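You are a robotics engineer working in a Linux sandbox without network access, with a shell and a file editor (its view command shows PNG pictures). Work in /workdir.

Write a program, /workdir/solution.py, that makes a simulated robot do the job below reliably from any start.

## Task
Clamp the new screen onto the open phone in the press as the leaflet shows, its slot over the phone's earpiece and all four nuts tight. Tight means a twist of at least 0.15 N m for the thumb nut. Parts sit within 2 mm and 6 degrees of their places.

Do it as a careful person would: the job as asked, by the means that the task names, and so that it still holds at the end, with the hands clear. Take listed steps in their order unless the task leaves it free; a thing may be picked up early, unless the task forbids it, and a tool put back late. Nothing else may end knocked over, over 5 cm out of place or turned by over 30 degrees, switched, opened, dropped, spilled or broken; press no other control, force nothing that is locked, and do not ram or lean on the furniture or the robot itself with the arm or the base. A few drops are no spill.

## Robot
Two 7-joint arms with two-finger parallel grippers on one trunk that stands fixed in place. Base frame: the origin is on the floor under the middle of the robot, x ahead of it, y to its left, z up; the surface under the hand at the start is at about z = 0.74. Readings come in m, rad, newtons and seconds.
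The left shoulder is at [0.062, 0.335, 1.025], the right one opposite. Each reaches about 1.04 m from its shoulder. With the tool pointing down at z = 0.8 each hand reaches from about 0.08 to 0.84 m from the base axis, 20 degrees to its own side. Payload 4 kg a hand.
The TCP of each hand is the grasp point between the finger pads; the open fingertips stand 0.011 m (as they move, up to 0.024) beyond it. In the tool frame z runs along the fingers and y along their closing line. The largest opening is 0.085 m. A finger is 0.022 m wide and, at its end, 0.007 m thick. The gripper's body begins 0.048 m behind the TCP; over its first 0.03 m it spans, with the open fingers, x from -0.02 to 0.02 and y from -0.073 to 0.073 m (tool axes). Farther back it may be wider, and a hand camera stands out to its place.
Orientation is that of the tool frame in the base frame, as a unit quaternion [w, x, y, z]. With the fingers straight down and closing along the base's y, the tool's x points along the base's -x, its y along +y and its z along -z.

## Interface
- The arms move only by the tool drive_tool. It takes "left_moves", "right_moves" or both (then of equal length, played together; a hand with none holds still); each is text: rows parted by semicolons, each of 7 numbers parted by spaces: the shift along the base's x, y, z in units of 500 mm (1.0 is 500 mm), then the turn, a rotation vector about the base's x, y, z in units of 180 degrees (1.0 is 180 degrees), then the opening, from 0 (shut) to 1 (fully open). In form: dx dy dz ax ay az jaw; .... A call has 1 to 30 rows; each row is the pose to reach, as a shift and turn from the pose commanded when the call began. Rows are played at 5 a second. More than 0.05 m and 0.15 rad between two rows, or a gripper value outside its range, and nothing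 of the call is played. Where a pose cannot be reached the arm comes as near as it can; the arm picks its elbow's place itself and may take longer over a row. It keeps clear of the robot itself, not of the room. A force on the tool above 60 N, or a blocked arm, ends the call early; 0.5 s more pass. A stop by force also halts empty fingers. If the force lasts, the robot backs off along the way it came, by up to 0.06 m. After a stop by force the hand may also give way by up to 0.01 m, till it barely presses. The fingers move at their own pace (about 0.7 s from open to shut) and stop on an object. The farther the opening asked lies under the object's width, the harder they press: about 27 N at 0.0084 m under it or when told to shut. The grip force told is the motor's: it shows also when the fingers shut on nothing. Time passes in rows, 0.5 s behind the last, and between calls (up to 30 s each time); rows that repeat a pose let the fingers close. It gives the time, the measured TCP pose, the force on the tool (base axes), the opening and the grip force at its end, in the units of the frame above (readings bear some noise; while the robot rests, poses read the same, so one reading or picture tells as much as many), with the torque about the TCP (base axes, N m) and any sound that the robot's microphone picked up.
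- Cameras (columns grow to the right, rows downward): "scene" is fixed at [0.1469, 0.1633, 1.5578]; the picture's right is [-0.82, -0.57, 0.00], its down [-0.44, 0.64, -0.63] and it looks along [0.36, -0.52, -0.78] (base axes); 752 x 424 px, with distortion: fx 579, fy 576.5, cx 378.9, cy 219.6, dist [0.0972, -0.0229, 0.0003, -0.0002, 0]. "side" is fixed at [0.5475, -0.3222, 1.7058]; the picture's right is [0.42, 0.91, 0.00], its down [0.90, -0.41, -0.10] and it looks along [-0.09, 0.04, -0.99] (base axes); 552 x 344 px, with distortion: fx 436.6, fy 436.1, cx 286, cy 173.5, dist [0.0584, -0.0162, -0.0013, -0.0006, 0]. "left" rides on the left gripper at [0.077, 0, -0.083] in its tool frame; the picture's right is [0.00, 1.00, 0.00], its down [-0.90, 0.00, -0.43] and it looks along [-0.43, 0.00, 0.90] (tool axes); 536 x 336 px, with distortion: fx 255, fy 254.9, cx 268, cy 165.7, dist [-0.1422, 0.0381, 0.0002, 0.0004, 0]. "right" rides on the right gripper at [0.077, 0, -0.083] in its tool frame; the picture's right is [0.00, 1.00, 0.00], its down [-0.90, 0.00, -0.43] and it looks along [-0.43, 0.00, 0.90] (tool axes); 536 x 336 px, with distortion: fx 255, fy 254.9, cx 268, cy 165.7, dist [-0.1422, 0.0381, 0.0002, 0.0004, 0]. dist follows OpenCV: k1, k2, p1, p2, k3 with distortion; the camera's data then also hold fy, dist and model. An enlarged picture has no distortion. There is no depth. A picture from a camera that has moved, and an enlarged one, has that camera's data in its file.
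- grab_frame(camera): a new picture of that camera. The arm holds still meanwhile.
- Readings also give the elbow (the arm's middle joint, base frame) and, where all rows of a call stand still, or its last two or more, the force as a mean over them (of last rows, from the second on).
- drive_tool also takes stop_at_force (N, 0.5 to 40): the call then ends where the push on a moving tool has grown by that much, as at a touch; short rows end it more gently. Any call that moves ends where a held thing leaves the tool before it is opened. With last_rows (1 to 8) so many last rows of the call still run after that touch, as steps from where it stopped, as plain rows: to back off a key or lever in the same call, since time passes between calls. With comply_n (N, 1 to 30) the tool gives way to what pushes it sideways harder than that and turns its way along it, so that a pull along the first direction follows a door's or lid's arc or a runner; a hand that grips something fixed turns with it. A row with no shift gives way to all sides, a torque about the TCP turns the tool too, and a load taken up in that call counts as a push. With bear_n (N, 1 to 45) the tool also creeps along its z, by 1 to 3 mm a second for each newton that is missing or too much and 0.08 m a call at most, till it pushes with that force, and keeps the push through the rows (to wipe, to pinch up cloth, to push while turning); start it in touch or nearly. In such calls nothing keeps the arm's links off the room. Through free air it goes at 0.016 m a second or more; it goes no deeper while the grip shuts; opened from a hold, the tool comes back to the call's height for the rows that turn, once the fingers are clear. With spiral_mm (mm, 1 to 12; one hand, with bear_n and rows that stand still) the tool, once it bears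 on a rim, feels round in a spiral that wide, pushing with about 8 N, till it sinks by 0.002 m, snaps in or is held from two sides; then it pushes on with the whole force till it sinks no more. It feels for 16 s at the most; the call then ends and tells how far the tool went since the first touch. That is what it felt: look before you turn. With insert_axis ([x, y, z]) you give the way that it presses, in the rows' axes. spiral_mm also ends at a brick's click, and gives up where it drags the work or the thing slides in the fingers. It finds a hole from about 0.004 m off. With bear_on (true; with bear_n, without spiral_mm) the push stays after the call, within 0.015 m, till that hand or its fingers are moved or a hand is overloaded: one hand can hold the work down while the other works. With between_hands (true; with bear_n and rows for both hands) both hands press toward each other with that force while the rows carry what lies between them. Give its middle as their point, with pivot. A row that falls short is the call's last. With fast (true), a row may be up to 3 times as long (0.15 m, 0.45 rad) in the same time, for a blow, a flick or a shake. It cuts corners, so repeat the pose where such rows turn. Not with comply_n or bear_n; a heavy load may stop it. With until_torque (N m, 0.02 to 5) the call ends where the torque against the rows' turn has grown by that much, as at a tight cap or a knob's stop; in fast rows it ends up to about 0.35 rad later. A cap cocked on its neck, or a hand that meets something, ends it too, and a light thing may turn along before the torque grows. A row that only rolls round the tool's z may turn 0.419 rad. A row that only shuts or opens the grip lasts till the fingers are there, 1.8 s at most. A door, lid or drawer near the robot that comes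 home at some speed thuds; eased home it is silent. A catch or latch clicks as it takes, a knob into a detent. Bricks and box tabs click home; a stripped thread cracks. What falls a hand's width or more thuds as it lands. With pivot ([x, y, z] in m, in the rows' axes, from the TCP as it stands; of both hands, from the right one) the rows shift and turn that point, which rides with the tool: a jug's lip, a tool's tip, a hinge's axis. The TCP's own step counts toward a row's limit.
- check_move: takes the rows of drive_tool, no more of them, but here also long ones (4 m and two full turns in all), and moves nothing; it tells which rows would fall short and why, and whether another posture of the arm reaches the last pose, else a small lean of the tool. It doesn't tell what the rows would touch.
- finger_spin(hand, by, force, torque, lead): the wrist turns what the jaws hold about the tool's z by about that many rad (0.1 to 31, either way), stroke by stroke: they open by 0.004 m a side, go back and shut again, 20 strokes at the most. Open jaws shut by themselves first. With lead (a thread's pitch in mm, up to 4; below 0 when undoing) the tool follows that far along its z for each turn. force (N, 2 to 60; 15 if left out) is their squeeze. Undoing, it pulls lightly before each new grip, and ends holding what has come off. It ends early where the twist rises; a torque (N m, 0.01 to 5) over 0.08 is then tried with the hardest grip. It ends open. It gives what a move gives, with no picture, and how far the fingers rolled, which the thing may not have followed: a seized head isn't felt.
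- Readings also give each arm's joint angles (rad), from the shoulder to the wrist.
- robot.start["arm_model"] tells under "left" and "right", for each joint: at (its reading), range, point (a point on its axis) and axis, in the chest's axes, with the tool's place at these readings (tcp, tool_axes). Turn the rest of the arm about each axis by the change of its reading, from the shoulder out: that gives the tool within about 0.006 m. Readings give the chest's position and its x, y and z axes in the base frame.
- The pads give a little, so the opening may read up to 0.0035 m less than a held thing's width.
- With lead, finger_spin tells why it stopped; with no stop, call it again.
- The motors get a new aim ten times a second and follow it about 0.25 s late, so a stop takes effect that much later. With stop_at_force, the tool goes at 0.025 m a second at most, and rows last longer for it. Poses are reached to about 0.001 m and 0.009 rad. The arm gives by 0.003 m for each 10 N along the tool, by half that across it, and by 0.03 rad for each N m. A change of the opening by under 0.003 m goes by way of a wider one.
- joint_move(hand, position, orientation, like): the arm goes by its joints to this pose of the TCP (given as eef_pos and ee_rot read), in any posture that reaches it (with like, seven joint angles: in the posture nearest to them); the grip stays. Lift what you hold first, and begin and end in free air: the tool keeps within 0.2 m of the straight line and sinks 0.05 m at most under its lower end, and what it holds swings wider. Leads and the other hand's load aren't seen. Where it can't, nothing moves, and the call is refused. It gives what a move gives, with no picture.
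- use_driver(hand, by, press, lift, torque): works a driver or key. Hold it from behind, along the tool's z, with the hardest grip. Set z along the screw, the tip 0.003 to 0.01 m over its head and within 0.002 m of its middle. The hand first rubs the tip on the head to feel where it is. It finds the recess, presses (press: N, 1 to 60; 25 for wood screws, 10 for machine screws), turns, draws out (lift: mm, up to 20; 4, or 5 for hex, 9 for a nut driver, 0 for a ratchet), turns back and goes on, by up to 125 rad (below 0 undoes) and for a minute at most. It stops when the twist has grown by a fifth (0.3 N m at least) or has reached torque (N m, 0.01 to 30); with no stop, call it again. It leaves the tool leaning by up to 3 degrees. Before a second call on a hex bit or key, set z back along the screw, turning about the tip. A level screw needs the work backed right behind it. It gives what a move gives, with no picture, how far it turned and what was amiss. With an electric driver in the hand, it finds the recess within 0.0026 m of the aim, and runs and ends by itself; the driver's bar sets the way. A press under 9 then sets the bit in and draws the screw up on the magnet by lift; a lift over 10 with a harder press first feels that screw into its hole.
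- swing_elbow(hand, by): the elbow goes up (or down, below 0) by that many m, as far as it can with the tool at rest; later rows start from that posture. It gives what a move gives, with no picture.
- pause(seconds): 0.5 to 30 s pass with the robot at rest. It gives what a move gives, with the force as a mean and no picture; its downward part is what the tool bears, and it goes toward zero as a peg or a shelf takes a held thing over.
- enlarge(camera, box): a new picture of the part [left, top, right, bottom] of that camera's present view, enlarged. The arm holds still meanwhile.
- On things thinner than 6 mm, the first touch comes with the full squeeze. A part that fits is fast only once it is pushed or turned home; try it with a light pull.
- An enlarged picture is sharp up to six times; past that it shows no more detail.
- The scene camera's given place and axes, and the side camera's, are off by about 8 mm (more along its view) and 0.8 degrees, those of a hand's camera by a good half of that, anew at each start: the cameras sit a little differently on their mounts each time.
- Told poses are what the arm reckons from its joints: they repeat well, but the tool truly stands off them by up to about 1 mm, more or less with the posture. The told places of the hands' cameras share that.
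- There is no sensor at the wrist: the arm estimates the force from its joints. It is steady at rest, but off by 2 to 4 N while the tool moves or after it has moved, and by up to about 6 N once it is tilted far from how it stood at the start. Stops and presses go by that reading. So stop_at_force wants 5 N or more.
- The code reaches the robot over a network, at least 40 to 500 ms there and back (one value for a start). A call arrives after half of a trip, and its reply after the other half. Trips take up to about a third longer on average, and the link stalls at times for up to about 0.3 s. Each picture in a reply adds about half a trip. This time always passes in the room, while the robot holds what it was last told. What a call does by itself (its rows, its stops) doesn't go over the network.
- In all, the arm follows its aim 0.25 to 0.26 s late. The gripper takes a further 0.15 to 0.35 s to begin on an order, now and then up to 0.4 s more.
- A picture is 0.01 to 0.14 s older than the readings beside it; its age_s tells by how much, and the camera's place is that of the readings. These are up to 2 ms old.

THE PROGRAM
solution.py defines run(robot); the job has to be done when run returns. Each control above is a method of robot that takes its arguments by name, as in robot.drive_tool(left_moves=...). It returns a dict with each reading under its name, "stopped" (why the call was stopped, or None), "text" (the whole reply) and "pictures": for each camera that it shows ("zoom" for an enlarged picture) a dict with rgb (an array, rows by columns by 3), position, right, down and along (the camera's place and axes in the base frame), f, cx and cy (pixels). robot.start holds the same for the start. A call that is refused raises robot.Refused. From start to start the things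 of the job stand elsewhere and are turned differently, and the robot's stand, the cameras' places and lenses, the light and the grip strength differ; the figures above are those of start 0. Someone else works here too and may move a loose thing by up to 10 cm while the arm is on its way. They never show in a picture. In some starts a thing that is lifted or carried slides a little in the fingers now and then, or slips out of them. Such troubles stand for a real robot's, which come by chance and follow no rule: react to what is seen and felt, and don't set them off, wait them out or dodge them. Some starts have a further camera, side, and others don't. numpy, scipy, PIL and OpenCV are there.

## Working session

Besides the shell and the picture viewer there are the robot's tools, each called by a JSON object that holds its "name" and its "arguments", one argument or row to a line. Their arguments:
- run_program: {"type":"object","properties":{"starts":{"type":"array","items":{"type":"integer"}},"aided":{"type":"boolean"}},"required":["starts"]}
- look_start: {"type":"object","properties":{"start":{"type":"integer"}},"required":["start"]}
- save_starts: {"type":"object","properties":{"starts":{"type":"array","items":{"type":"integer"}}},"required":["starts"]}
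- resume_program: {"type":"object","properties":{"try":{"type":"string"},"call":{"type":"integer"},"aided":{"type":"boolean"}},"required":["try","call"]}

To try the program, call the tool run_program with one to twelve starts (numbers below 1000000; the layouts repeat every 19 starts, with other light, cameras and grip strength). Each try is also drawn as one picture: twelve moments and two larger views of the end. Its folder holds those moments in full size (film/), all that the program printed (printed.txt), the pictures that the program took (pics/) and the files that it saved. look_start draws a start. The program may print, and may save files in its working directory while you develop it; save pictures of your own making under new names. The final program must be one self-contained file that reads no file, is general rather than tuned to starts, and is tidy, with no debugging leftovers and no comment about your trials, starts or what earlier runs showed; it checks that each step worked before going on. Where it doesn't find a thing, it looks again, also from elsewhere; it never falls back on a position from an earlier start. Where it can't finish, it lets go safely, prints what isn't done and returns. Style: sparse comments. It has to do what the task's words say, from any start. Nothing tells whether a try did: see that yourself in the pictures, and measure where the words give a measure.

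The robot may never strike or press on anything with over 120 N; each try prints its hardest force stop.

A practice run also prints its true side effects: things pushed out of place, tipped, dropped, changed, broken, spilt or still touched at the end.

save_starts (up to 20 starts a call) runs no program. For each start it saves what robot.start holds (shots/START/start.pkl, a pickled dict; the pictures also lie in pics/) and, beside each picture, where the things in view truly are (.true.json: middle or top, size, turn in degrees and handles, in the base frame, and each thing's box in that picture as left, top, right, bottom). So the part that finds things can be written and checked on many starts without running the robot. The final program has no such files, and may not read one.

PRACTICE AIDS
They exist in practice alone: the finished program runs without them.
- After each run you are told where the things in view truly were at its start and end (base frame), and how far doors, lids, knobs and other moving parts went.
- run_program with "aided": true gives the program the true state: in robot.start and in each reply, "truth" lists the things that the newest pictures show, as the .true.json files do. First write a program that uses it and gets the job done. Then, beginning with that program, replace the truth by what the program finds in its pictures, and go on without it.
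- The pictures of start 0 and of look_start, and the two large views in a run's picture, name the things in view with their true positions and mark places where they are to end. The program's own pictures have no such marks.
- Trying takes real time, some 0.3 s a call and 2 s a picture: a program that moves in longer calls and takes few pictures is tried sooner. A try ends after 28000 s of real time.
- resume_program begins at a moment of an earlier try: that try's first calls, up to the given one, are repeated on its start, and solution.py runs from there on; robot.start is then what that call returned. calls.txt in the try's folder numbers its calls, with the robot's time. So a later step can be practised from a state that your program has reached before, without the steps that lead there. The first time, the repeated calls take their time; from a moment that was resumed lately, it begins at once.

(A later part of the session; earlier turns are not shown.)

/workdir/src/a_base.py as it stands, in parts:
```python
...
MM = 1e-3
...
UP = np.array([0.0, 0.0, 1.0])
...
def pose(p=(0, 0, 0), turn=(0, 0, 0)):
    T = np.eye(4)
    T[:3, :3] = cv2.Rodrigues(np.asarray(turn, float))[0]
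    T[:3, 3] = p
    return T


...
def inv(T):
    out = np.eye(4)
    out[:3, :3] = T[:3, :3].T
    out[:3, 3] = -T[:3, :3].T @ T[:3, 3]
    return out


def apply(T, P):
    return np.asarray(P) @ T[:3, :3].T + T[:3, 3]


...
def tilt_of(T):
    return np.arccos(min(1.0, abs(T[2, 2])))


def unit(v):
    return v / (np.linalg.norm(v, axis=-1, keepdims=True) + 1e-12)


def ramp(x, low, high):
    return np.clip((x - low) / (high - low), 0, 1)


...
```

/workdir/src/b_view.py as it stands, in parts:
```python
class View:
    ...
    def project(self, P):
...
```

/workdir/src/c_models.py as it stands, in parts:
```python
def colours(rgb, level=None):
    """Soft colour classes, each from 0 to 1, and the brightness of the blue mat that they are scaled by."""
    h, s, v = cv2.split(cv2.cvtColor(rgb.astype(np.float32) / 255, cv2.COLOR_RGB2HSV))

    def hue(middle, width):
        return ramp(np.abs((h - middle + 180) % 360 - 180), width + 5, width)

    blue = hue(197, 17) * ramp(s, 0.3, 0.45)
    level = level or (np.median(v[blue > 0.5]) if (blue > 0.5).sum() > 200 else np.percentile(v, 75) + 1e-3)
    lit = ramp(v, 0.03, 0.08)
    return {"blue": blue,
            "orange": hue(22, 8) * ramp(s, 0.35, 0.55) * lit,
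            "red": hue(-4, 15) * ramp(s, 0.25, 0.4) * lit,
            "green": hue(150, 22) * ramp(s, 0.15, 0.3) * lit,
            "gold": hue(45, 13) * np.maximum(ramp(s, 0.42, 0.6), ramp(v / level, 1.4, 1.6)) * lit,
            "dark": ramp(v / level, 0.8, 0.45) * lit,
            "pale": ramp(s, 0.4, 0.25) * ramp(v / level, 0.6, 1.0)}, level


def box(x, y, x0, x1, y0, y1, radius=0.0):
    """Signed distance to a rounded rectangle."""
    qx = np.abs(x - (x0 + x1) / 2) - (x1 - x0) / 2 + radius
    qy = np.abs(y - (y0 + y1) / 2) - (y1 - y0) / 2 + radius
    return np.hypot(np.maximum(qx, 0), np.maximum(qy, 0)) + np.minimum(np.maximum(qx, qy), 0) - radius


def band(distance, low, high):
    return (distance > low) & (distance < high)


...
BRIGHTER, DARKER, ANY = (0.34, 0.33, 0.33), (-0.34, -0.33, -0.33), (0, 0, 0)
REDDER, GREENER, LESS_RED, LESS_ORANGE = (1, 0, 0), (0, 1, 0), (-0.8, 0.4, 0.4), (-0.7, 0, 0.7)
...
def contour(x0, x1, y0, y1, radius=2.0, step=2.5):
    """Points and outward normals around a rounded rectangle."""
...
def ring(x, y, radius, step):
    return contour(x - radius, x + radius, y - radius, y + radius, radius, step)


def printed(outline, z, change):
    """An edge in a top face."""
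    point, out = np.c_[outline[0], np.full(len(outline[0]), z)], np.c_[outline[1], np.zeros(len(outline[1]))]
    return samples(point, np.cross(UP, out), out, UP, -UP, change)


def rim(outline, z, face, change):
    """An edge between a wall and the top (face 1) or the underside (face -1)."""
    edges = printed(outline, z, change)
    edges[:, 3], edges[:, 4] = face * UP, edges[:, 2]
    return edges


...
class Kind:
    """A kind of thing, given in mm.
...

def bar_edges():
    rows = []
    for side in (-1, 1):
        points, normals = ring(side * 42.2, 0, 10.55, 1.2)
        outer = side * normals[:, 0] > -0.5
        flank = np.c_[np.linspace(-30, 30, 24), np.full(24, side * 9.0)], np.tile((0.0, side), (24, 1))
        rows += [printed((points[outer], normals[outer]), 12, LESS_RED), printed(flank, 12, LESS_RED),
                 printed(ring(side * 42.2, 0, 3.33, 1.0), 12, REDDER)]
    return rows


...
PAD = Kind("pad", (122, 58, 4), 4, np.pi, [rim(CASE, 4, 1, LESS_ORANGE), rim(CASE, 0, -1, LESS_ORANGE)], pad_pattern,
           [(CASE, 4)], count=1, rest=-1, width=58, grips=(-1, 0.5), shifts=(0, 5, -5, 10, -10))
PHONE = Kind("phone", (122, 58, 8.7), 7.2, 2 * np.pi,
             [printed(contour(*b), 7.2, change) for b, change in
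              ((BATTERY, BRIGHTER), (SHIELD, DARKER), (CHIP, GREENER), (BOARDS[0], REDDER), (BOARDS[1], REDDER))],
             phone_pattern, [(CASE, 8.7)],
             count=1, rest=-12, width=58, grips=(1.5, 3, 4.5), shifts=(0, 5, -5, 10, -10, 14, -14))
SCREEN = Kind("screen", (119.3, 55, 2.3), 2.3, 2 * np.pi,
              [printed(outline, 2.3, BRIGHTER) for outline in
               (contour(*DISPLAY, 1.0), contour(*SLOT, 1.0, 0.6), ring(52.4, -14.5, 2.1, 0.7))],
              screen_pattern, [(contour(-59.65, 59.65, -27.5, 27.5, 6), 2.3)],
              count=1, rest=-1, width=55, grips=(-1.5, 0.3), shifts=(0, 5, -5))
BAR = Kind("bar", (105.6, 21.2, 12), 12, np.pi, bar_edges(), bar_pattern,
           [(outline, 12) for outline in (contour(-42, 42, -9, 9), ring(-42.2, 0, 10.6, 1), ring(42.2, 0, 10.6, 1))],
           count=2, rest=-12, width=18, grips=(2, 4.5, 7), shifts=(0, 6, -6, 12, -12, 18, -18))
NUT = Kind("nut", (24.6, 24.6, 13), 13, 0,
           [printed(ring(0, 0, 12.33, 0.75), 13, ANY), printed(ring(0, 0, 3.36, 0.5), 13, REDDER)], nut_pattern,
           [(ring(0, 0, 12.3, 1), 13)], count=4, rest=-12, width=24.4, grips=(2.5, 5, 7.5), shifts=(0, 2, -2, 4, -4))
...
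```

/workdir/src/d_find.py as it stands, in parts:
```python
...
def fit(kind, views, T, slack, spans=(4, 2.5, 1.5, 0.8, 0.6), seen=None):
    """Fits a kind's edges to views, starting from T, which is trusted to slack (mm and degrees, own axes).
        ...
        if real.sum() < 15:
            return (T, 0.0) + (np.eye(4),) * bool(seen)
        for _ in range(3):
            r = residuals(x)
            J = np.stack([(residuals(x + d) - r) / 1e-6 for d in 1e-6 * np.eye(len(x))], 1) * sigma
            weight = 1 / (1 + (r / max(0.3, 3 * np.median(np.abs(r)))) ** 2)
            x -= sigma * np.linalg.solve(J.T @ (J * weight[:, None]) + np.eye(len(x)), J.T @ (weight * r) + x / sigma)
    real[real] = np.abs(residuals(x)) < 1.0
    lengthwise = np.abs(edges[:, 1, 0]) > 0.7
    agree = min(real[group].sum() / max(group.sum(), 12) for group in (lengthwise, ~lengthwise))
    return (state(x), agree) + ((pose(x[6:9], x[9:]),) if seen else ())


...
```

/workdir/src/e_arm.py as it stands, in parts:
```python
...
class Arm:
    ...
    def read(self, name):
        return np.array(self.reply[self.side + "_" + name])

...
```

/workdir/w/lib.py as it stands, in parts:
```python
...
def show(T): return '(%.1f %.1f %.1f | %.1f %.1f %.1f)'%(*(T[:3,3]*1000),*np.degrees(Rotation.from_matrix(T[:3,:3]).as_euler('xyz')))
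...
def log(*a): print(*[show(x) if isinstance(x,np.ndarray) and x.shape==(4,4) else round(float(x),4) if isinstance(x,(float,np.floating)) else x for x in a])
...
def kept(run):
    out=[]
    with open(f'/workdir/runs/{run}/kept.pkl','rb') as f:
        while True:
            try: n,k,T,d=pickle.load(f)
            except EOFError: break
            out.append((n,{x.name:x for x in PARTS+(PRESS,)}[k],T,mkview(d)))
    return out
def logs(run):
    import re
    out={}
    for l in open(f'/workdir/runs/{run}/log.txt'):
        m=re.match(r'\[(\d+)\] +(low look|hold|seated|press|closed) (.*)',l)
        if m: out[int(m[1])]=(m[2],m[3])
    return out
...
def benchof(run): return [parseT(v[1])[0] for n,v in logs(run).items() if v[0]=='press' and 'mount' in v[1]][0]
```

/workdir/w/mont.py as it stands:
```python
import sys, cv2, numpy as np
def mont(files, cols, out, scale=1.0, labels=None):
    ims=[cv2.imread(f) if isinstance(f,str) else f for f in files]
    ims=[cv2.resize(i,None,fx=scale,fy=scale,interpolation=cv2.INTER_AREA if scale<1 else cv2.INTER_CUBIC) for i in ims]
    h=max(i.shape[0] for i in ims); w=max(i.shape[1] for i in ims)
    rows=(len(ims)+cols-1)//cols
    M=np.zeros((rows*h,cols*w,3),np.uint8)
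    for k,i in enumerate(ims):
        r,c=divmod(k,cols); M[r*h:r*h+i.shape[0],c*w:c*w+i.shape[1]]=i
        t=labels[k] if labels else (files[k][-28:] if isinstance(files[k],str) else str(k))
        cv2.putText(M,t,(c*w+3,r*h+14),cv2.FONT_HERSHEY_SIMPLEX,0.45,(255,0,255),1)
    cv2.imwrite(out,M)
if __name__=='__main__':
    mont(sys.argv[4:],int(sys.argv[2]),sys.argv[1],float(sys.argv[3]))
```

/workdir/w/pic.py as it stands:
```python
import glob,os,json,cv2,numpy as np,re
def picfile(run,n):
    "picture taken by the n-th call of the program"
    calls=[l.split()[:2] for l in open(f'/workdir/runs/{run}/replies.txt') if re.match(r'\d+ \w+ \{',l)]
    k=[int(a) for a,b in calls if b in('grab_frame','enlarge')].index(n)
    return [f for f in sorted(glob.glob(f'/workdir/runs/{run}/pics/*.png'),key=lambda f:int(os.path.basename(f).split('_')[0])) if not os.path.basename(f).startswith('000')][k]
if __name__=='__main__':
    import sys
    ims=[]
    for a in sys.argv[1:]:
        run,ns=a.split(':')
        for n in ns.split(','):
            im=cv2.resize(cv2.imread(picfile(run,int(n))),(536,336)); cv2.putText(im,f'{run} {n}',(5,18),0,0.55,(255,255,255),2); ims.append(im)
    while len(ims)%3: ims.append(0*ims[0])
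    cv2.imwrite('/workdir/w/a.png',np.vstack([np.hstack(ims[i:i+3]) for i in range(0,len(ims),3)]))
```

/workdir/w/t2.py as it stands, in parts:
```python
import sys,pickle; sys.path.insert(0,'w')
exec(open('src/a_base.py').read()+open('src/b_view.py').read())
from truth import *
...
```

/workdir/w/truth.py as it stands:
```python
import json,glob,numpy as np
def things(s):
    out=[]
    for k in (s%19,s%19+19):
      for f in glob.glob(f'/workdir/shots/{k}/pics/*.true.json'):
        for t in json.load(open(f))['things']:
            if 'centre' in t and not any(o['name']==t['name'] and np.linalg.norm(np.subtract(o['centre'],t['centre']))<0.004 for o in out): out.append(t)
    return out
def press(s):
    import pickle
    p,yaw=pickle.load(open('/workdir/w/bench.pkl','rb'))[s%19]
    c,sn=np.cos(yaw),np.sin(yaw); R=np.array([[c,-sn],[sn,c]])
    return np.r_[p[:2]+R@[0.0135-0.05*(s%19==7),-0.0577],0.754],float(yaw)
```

View /workdir/w/a.png

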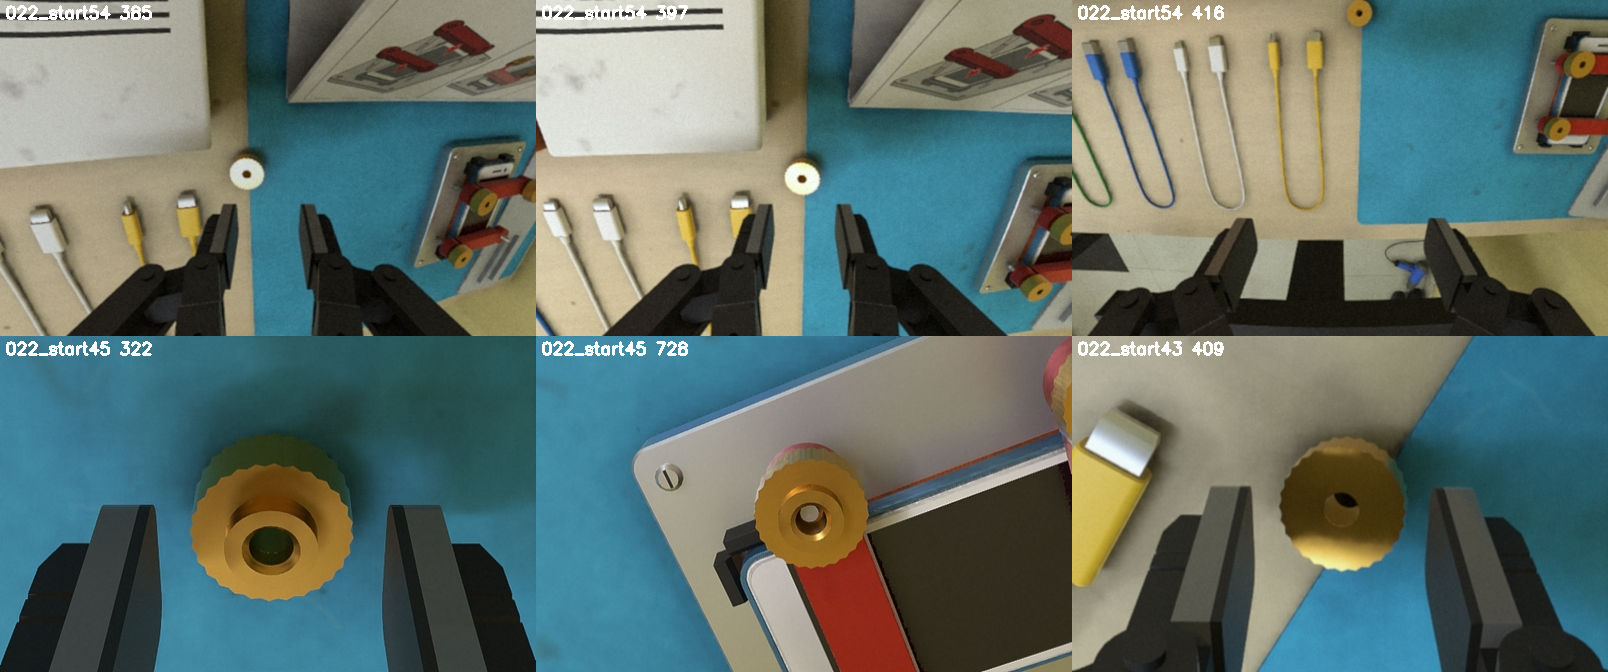

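```bash
cd /workdir && cat > w/t11.py <<'E'
exec(open('/workdir/w/lib.py').read())
from scipy.optimize import minimize
ks={n:(T,v) for n,k,T,v in kept('022_start45') if k is NUT}
def mk(rows): return Kind('nut',(24.6,24.6,13),13,0,rows,nut_pattern,[(ring(0,0,12.3,1),13)])
# inverted nut, frame on the mat
for n in (322,326):
    T,v=ks[n]
    K=mk([printed(ring(0,0,12.33,0.75),13,ANY)]); T,a=fit(K,[v],T,(3,3,3,.3,.3,.1),(2,1,.6)); log(n,a,inv(benchof('022_start45'))@T)
    for name,r0,z0,face in (('hub',6.4,17,0),('cham',4.2,17,0),('hole',3.3,16,0),('low',12.33,4,1)):
        best=[]
        for r in (np.arange(r0-.6,r0+.6,.1) if not face else [12.33]):
            for z in np.arange(z0-2,z0+2,.2):
                pts,nr=ring(0,0,r,.3); P=np.c_[pts,np.full(len(pts),z)]*MM; Q=np.c_[pts+nr*.2,np.full(len(pts),z)]*MM; R_=np.c_[pts-nr*.2,np.full(len(pts),z)]*MM
                if face:
                    tw=apply(inv(T),v.T[:3,3]); m=nr@unit(tw[:2])>0.5; Q,R_=Q[m],R_[m]
                g=cv2.GaussianBlur(v.rgb.astype(np.float32),(0,0),0.8)
                f=lambda X:cv2.remap(g,*[u[None].astype(np.float32) for u in v.project(apply(T,X)).T],cv2.INTER_LINEAR)[0]
                best.append((np.sqrt(np.linalg.norm(f(Q)-f(R_),axis=1)).mean(),round(r,2),round(z,2)))
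        print(name,[(round(float(a),1),float(b),float(c)) for a,b,c in sorted(best)[::-1][:3]])
from pic import picfile
for n in (385,397):
    im=cv2.imread(picfile('022_start54',n)); c=(174,246) if n==385 else (178,266)
    print(im[c[0]+9,c[1]],im[c[0],c[1]+10],im[60,100],im[300,330])
E
python3 w/t11.py; grep " spin" runs/022_start51/log.txt | tail -29 | awk '{print $1,$(NF-1),$NF}' | paste - - - - | head -8; grep -E "nut top|bar top" runs/022_start51/log.txt | awk '{printf "%s ", $4}'; grep finger_spin runs/022_start51/replies.txt | tail -12 | head -2 | cut -c1-520
```

```text
322 1.0 (-148.2 25.3 -15.7 | -0.1 -0.1 0.1)
hub [(4.8, 6.9, 16.8), (4.7, 6.9, 16.6), (4.6, 5.9, 15.0)]
cham [(9.0, 4.4, 17.0), (8.6, 4.3, 17.0), (8.5, 4.4, 17.2)]
hole [(8.5, 3.5, 15.6), (8.4, 3.5, 15.8), (8.3, 3.4, 15.8)]
low [(3.9, 12.33, 4.0), (3.9, 12.33, 4.2), (3.8, 12.33, 3.8)]
326 1.0 (-148.3 25.2 -15.7 | 0.0 -0.0 -179.9)
hub [(5.9, 6.9, 16.8), (5.7, 6.9, 17.0), (5.5, 6.9, 16.6)]
cham [(11.1, 4.4, 17.0), (10.8, 4.3, 17.0), (10.3, 4.4, 17.2)]
hole [(8.3, 3.5, 15.8), (8.2, 3.4, 15.8), (7.9, 3.5, 15.6)]
low [(4.3, 12.33, 4.0), (4.3, 12.33, 3.8), (4.1, 12.33, 4.2)]
[194 216 209] [205 217 209] [172 185 183] [15 21 21]
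[231 255 248] [247 255 249] [210 219 221] [25 29 31]
[461] 6.51 0.0295	[474] 1.92 0.0282	[481] 0.035 0.0291	[487] 2.496 0.0286
[493] 0.192 0.0288	[500] 0.524 0.0285	[506] 0.035 0.0289	[512] 0.017 0.0288
[518] 0.209 0.0292	[525] 1.065 0.029	[532] 0.035 0.0287	[538] 0.035 0.0292
[544] 0.384 0.0283	[550] 2.007 0.0286	[557] 2.496 0.0282	[563] 0.035 0.0286
[569] 0.227 0.0286	[575] 2.269 0.0294	[583] 0.035 0.0284	[589] 0.035 0.0286
[595] 0.297 0.0287	[601] 2.059 0.0292	[609] 0.035 0.0288	[616] 0.017 0.0285
[622] 0.297 0.0288	[628] 0.541 0.0288	[634] 0.035 0.0288	[640] 0.035 0.0288
[646] 0.314 0.0291			
0.025 0.0248 0.0441 0.0418 0.0393 0.0383 0.0441 0.0418 0.0395 0.038 0.0443 0.0418 0.0395 0.0384 0.0441 0.0417 0.0392 0.0382 575 finger_spin {'hand': 'right', 'by': 2.5, 'lead': 1.0, 'torque': 0.22} | the twist at the wrist rose to the torque asked for | t: 1810.2 / left_eef_pos: [0.27, 0.3405, 1.0834] / left_ee_rot: [0.0, -0.425, 0.905, 0.0] / left_contact_force: [1.6, 0.0, -2.3] / left_mean force: [1.26, -0.1, -2.2] / left_wrist_torque: [0.26, 0.44, -0.22] / left_opening: 0.0851 / left_grasp_force: 0.0 / left_joint angles: [0.38, -0.269, 0.309, 1.951, 0.082, 1.447, 2.169] / left_elbow: [-0.04, 0.376, 1.431] / right_eef_pos: [0.5541, -0
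583 finger_spin {'hand': 'right', 'by': 2.5, 'lead': 1.0, 'torque': 0.22} | the twist at the wrist rose to the torque asked for | t: 1834.3 / left_eef_pos: [0.27, 0.3405, 1.0834] / left_ee_rot: [0.0, -0.425, 0.905, 0.0] / left_contact_force: [1.2, -0.6, -1.5] / left_mean force: [1.09, -0.4, -1.77] / left_wrist_torque: [0.32, 0.48, -0.19] / left_opening: 0.0851 / left_grasp_force: 0.0 / left_joint angles: [0.38, -0.269, 0.309, 1.951, 0.082, 1.447, 2.169] / left_elbow: [-0.04, 0.376, 1.431] / right_eef_pos: [0.4862, 
```

```bash
cd /workdir && python3 - <<'E'
p='src/c_models.py'; s=open(p).read()
s=s.replace('''def bar_edges():''','''def wheel_pattern(x, y):
    return [("gold", box(x, y, -2, 2, -7, 7) < 0, band(np.hypot(x, y), 17, 21))]


def nut_edges(T):
    """The edges of the nut's knurled disc and of the hub under it, moved by T."""
    rows = [rim(ring(0, 0, 12.33, 1.5), z, face, ANY) for z, face in ((13, 1), (4, -1))]
    for radius, z, face, change in ((12.33, 13, 1, ANY), (3.36, 13, 1, REDDER), (12.33, 4, -1, ANY), (6.9, 0, -1, ANY),
                                    (4.4, 0, -1, REDDER)):
        rows.append(printed(ring(0, 0, radius, 0.3 + radius / 20), z, change))
        rows[-1][:, 3:5] = face * UP, 0 * UP
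    edges = np.vstack(rows)
    edges[:, :5] = edges[:, :5] @ T[:3, :3].T
    edges[:, 0] += T[:3, 3]
    return [edges]


def bar_edges():''')
i=s.index('NUT = Kind(')
s=s[:i]+'''NUT = Kind("nut", (24.6, 24.6, 13), 13, 0, nut_edges(pose()), nut_pattern, [(ring(0, 0, 12.3, 1), 13)],
           count=4, rest=-12, width=24.4, grips=(2.5, 5, 7.5), shifts=(0, 2, -2, 4, -4))
PARTS = PAD, PHONE, SCREEN, BAR, NUT

# A fallen nut may lie hub up, or stand on its edge with the hub toward x. DISC is the height of its disc's middle.
HUB_UP = Kind("nut", (24.6, 24.6, 13), 10, 0, nut_edges(pose((0, 0, 13), (np.pi, 0, 0))), nut_pattern,
              [(ring(0, 0, 12.3, 1), 13)], rest=-12, width=24.4, grips=(2.5, 5), shifts=(0, 2, -2, 4, -4))
ON_EDGE = Kind("nut", (17, 24.6, 24.6), 12.3, 2 * np.pi, nut_edges(pose((8.5, 0, 12.3), (0, -np.pi / 2, 0))),
               wheel_pattern, [(contour(-4.5, 8.5, -12.3, 12.3), 24.6)], rest=-12, width=24.4, grips=(8,), shifts=(0, 4, -4))
DISC = {NUT: 8.5 * MM, HUB_UP: 4.5 * MM, ON_EDGE: 12.3 * MM}
'''
open(p,'w').write(s)
p='src/d_find.py'; s=open(p).read()
s=s.replace('''    lengthwise = np.abs(edges[:, 1, 0]) > 0.7
    agree = min(real[group].sum() / max(group.sum(), 12) for group in (lengthwise, ~lengthwise))''','''    crosswise = np.abs(edges[:, 1, 1]) > 0.7
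    agree = min(real[group].sum() / max(group.sum(), 12) for group in (crosswise, ~crosswise))''')
s+='''

def identify_nut(view, middle):
    """How the nut with its disc near that point lies, seen from close by: (agreement, kind, pose)."""
    around = np.arange(12) * np.pi / 6
    guesses = ([(NUT, (0, 0, 0), 0), (NUT, (0, 0, 0), -0.003), (HUB_UP, (0, 0, 0), 0), (HUB_UP, (0, 0, 0), -0.004)]
               + [(NUT, (0.4 * np.cos(a), 0.4 * np.sin(a), 0), 0) for a in around[::2]]
               + [(ON_EDGE, (0, 0, a), 0) for a in around])
    best = 0.0, None, None
    for kind, turn, lift in guesses:
        guess = pose(middle + lift * UP, turn) @ pose(-DISC[kind] * UP)
        T, agree = fit(kind, [view], guess, (3, 3, 3, 3, 3, 10), (4, 2.5, 1.5, 1.5, 0.8, 0.6))
        best = (agree, kind, T) if agree > best[0] + 0.03 else best
        if best[0] > 0.85:
            break
    return best
'''
open(p,'w').write(s)
p='src/b_view.py'; s=open(p).read()
s=s.replace('''            "gold": hue(45, 13) * np.maximum(ramp(s, 0.42, 0.6), ramp(v / level, 1.4, 1.6)) * lit,''','''            "gold": np.maximum(hue(45, 13) * np.maximum(ramp(s, 0.42, 0.6), ramp(v / level, 1.4, 1.6)) * lit, glare),''')
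s=s.replace('''    lit = ramp(v, 0.03, 0.08)
''','''    lit, glare = ramp(v, 0.03, 0.08), ramp(v / level, 1.45, 1.7) * ramp(s, 0.45, 0.3)
''')
open(p,'w').write(s)
E
cat > w/t12.py <<'E'
exec(open('/workdir/w/lib.py').read())
from pic import picfile
for n in (385,397):
    im=cv2.imread(picfile('022_start54',n))[:,:,::-1]; c=(174,246) if n==385 else (178,266); cl,lev=colours(im); v=im.max(2)/255
    print(lev,v[c[0]+9,c[1]]/lev,v[60,100]/lev,v[300,100]/lev,cl['gold'][c[0]+9,c[1]],cl['gold'][60,100],cl['gold'][300,100])
import collections
for run in ['022_start%d'%s for s in (43,45,44,54,65,51)]+['018_start5','018_start16','018_start13']:
    L=logs(run); B=benchof(run); out=[]
    for n,k,T,v in kept(run):
        if k is not NUT or n not in L: continue
        typ=L[n][0]; old=float(L[n][1].split()[0])
        if typ=='low look':
            a,kk,P=identify_nut(v,apply(T,(0,0,8.5*MM))); out.append('\n  %d low %.2f>%.2f %s %s'%(n,old,a,{NUT:'up',HUB_UP:'HUB',ON_EDGE:'EDGE',None:'-'}[kk],show(inv(B)@P) if kk else '') if old<0.9 or a<0.8 or kk is not NUT or tilt_of(P)>0.05 else 'L%.2f'%a)
        else:
            P,a=fit(NUT,[v],T,(4,1,1.5,.5,2,1.5)); d=inv(T)@P; out.append('%s%.2f>%.2f'%(typ[0],old,a)+('' if np.abs(d[:3,3]).max()<0.7*MM else '*'))
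    print(run,' '.join(out[:44]))
E
python3 w/t12.py
```

```text
0.48235294 1.7560975571461621 1.5040650373705553 1.4146341432566305 0.0 0.0 0.07317126
0.56078434 1.7832166999702395 1.5454544733075408 1.4125873466430916 0.0 0.7272726 0.06293714
022_start43 L0.99 h0.97>0.90 h0.95>0.91* h0.88>0.91 h0.82>0.88 s0.92>0.92 L0.98 h0.95>0.93 h0.97>0.98 h0.97>0.97 h0.88>0.88 s0.79>0.77 
  309 low 0.81>0.90 up (-62.0 277.6 -14.1 | -0.1 -0.3 -0.0) h0.68>0.82 s0.17>0.14* s0.07>0.04* 
  342 low 0.83>0.88 up (-62.6 279.3 -13.9 | -0.1 -0.1 0.0) h0.75>0.84 h0.88>0.90 h0.94>0.95 h0.85>0.91 s0.25>0.82* s0.51>0.85* 
  409 low 0.54>0.68 up (64.5 262.5 -12.7 | -9.7 -0.4 -1.9) h0.13>0.31* L0.90 h0.51>0.67 h0.45>0.28* h0.53>0.53 h0.68>0.67* h0.77>0.74* s0.89>0.86
022_start45 L1.00 h0.96>0.91 h0.96>0.96 h0.92>1.00 h0.95>0.93 s0.90>0.87 L0.99 h0.90>0.91 h0.90>0.91 h0.94>0.96 h0.95>0.90 s0.93>0.89 L0.99 h0.90>0.88 s0.07>0.08* s0.03>0.04* 
  322 low 0.78>0.87 HUB (-148.3 25.3 -11.7 | -0.2 0.2 0.1) h0.51>0.57 h0.47>0.26* h0.51>0.53* h0.51>0.50 h0.45>0.53 
  354 low 0.74>0.91 HUB (-147.5 24.7 -11.8 | -0.1 0.1 0.1) h0.53>0.60 h0.50>0.25* h0.54>0.41* h0.55>0.57 h0.45>0.50 
  426 low 0.81>0.90 up (-105.1 258.0 -11.8 | -16.6 -0.1 -0.9) h0.50>0.56* h0.57>0.57* h0.81>0.85* h0.70>0.79 h0.66>0.92* h0.86>0.93* h0.97>0.93 h0.96>0.97 s0.88>0.90 
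  510 low 0.79>0.87 HUB (-145.4 24.5 -11.8 | -0.2 0.2 0.1) h0.50>0.55 h0.35>0.22* 
  571 low 0.75>0.89 HUB (-144.1 23.7 -11.7 | -0.2 0.1 0.1) h0.54>0.56 h0.49>0.58
022_start44 L0.95 h0.90>0.86 h0.93>0.94 h0.95>0.93 h0.93>0.91 s0.86>0.87 L0.99 h0.97>0.97 h0.86>0.84 h0.96>0.94 h0.86>0.91 h0.86>0.86 s0.93>0.93 L0.98 h0.85>0.91 h0.95>0.98 h0.96>0.95 h0.89>0.89 s0.93>0.94 L0.98 h0.85>0.77 h0.60>0.62 h0.89>0.90 h0.85>0.82 h0.76>0.80 h0.84>0.80 h0.86>0.83 s0.29>0.43* s0.33>0.46* s0.93>0.90
022_start54 L0.96 h1.00>0.97 h0.96>0.96 h0.93>0.92 h0.94>0.94 s0.90>0.86 L0.99 h0.96>0.91 h0.97>0.93 h0.96>0.92 h0.92>0.91 s0.92>0.92 L0.96 h0.93>0.97 h0.91>0.96 h0.86>0.90 h0.89>0.90 s0.90>0.87
022_start65 
  164 low 0.00>0.05 up (-136.4 238.2 -8.5 | 7.8 -12.4 -47.7) L0.93 h0.91>0.89* h0.76>0.81 h0.79>0.78* h0.76>0.66 s0.96>0.92 L0.98 h0.97>0.93 h0.94>0.92 h1.00>0.98* h1.00>0.99 s0.97>0.95 L0.97 h0.94>0.91 h0.97>0.96 h0.97>0.93 h0.95>0.89 s0.92>0.92 L0.95 h0.92>0.92 h0.94>0.91 h0.78>0.80* h0.93>0.85 s0.83>0.83
022_start51 L1.00 h0.95>0.91 h0.92>0.95 h0.92>0.91 h0.95>0.89 s0.83>0.86 L0.97 h0.90>0.89 h0.83>0.76 h0.92>0.93 h0.89>0.93 s0.93>0.88 L0.93 h0.82>0.88 h0.96>0.91 h0.95>0.91 h0.92>0.91 s0.90>0.86 L0.98 h0.97>0.95 h0.99>0.96 h0.94>0.94 h0.94>0.90 s0.88>0.82
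018_start5 L0.99 h0.90>0.85 h0.90>0.85 h0.97>0.97 h0.90>0.89 s0.86>0.83 L1.00 h0.88>0.91 h0.95>0.96 h0.94>0.91 h0.94>0.94 h0.94>0.95 s0.85>0.89 L0.98 h0.97>0.92 h0.94>0.97 h0.37>0.34* L0.94 h0.95>0.87 h0.95>0.96 h0.41>0.39*
018_start16 L0.96 h0.94>0.95 h0.92>0.95 h0.94>0.97 h0.97>0.94 s0.90>0.88 L1.00 h0.92>0.91 h0.88>0.91 h0.93>0.95 h0.94>0.97 s0.90>0.90 L0.96 h0.90>0.95 h0.94>0.96 h0.83>0.90*
018_start13 L1.00 h0.99>0.95 h0.95>0.91 h0.92>0.91 h0.95>0.84 s0.90>0.90 L0.99 h1.00>0.91 h0.95>0.96 h0.93>0.97 h0.93>0.94 s0.89>0.93 L0.98 h0.95>0.93 h0.88>0.93 h0.36>0.29* L0.99 h1.00>1.00 h0.97>0.95 h0.93>0.95 h0.91>0.92 s0.90>0.90 L0.98 h0.92>0.88 h0.90>0.91 h1.00>0.99 h0.97>0.98 s0.88>0.92
```

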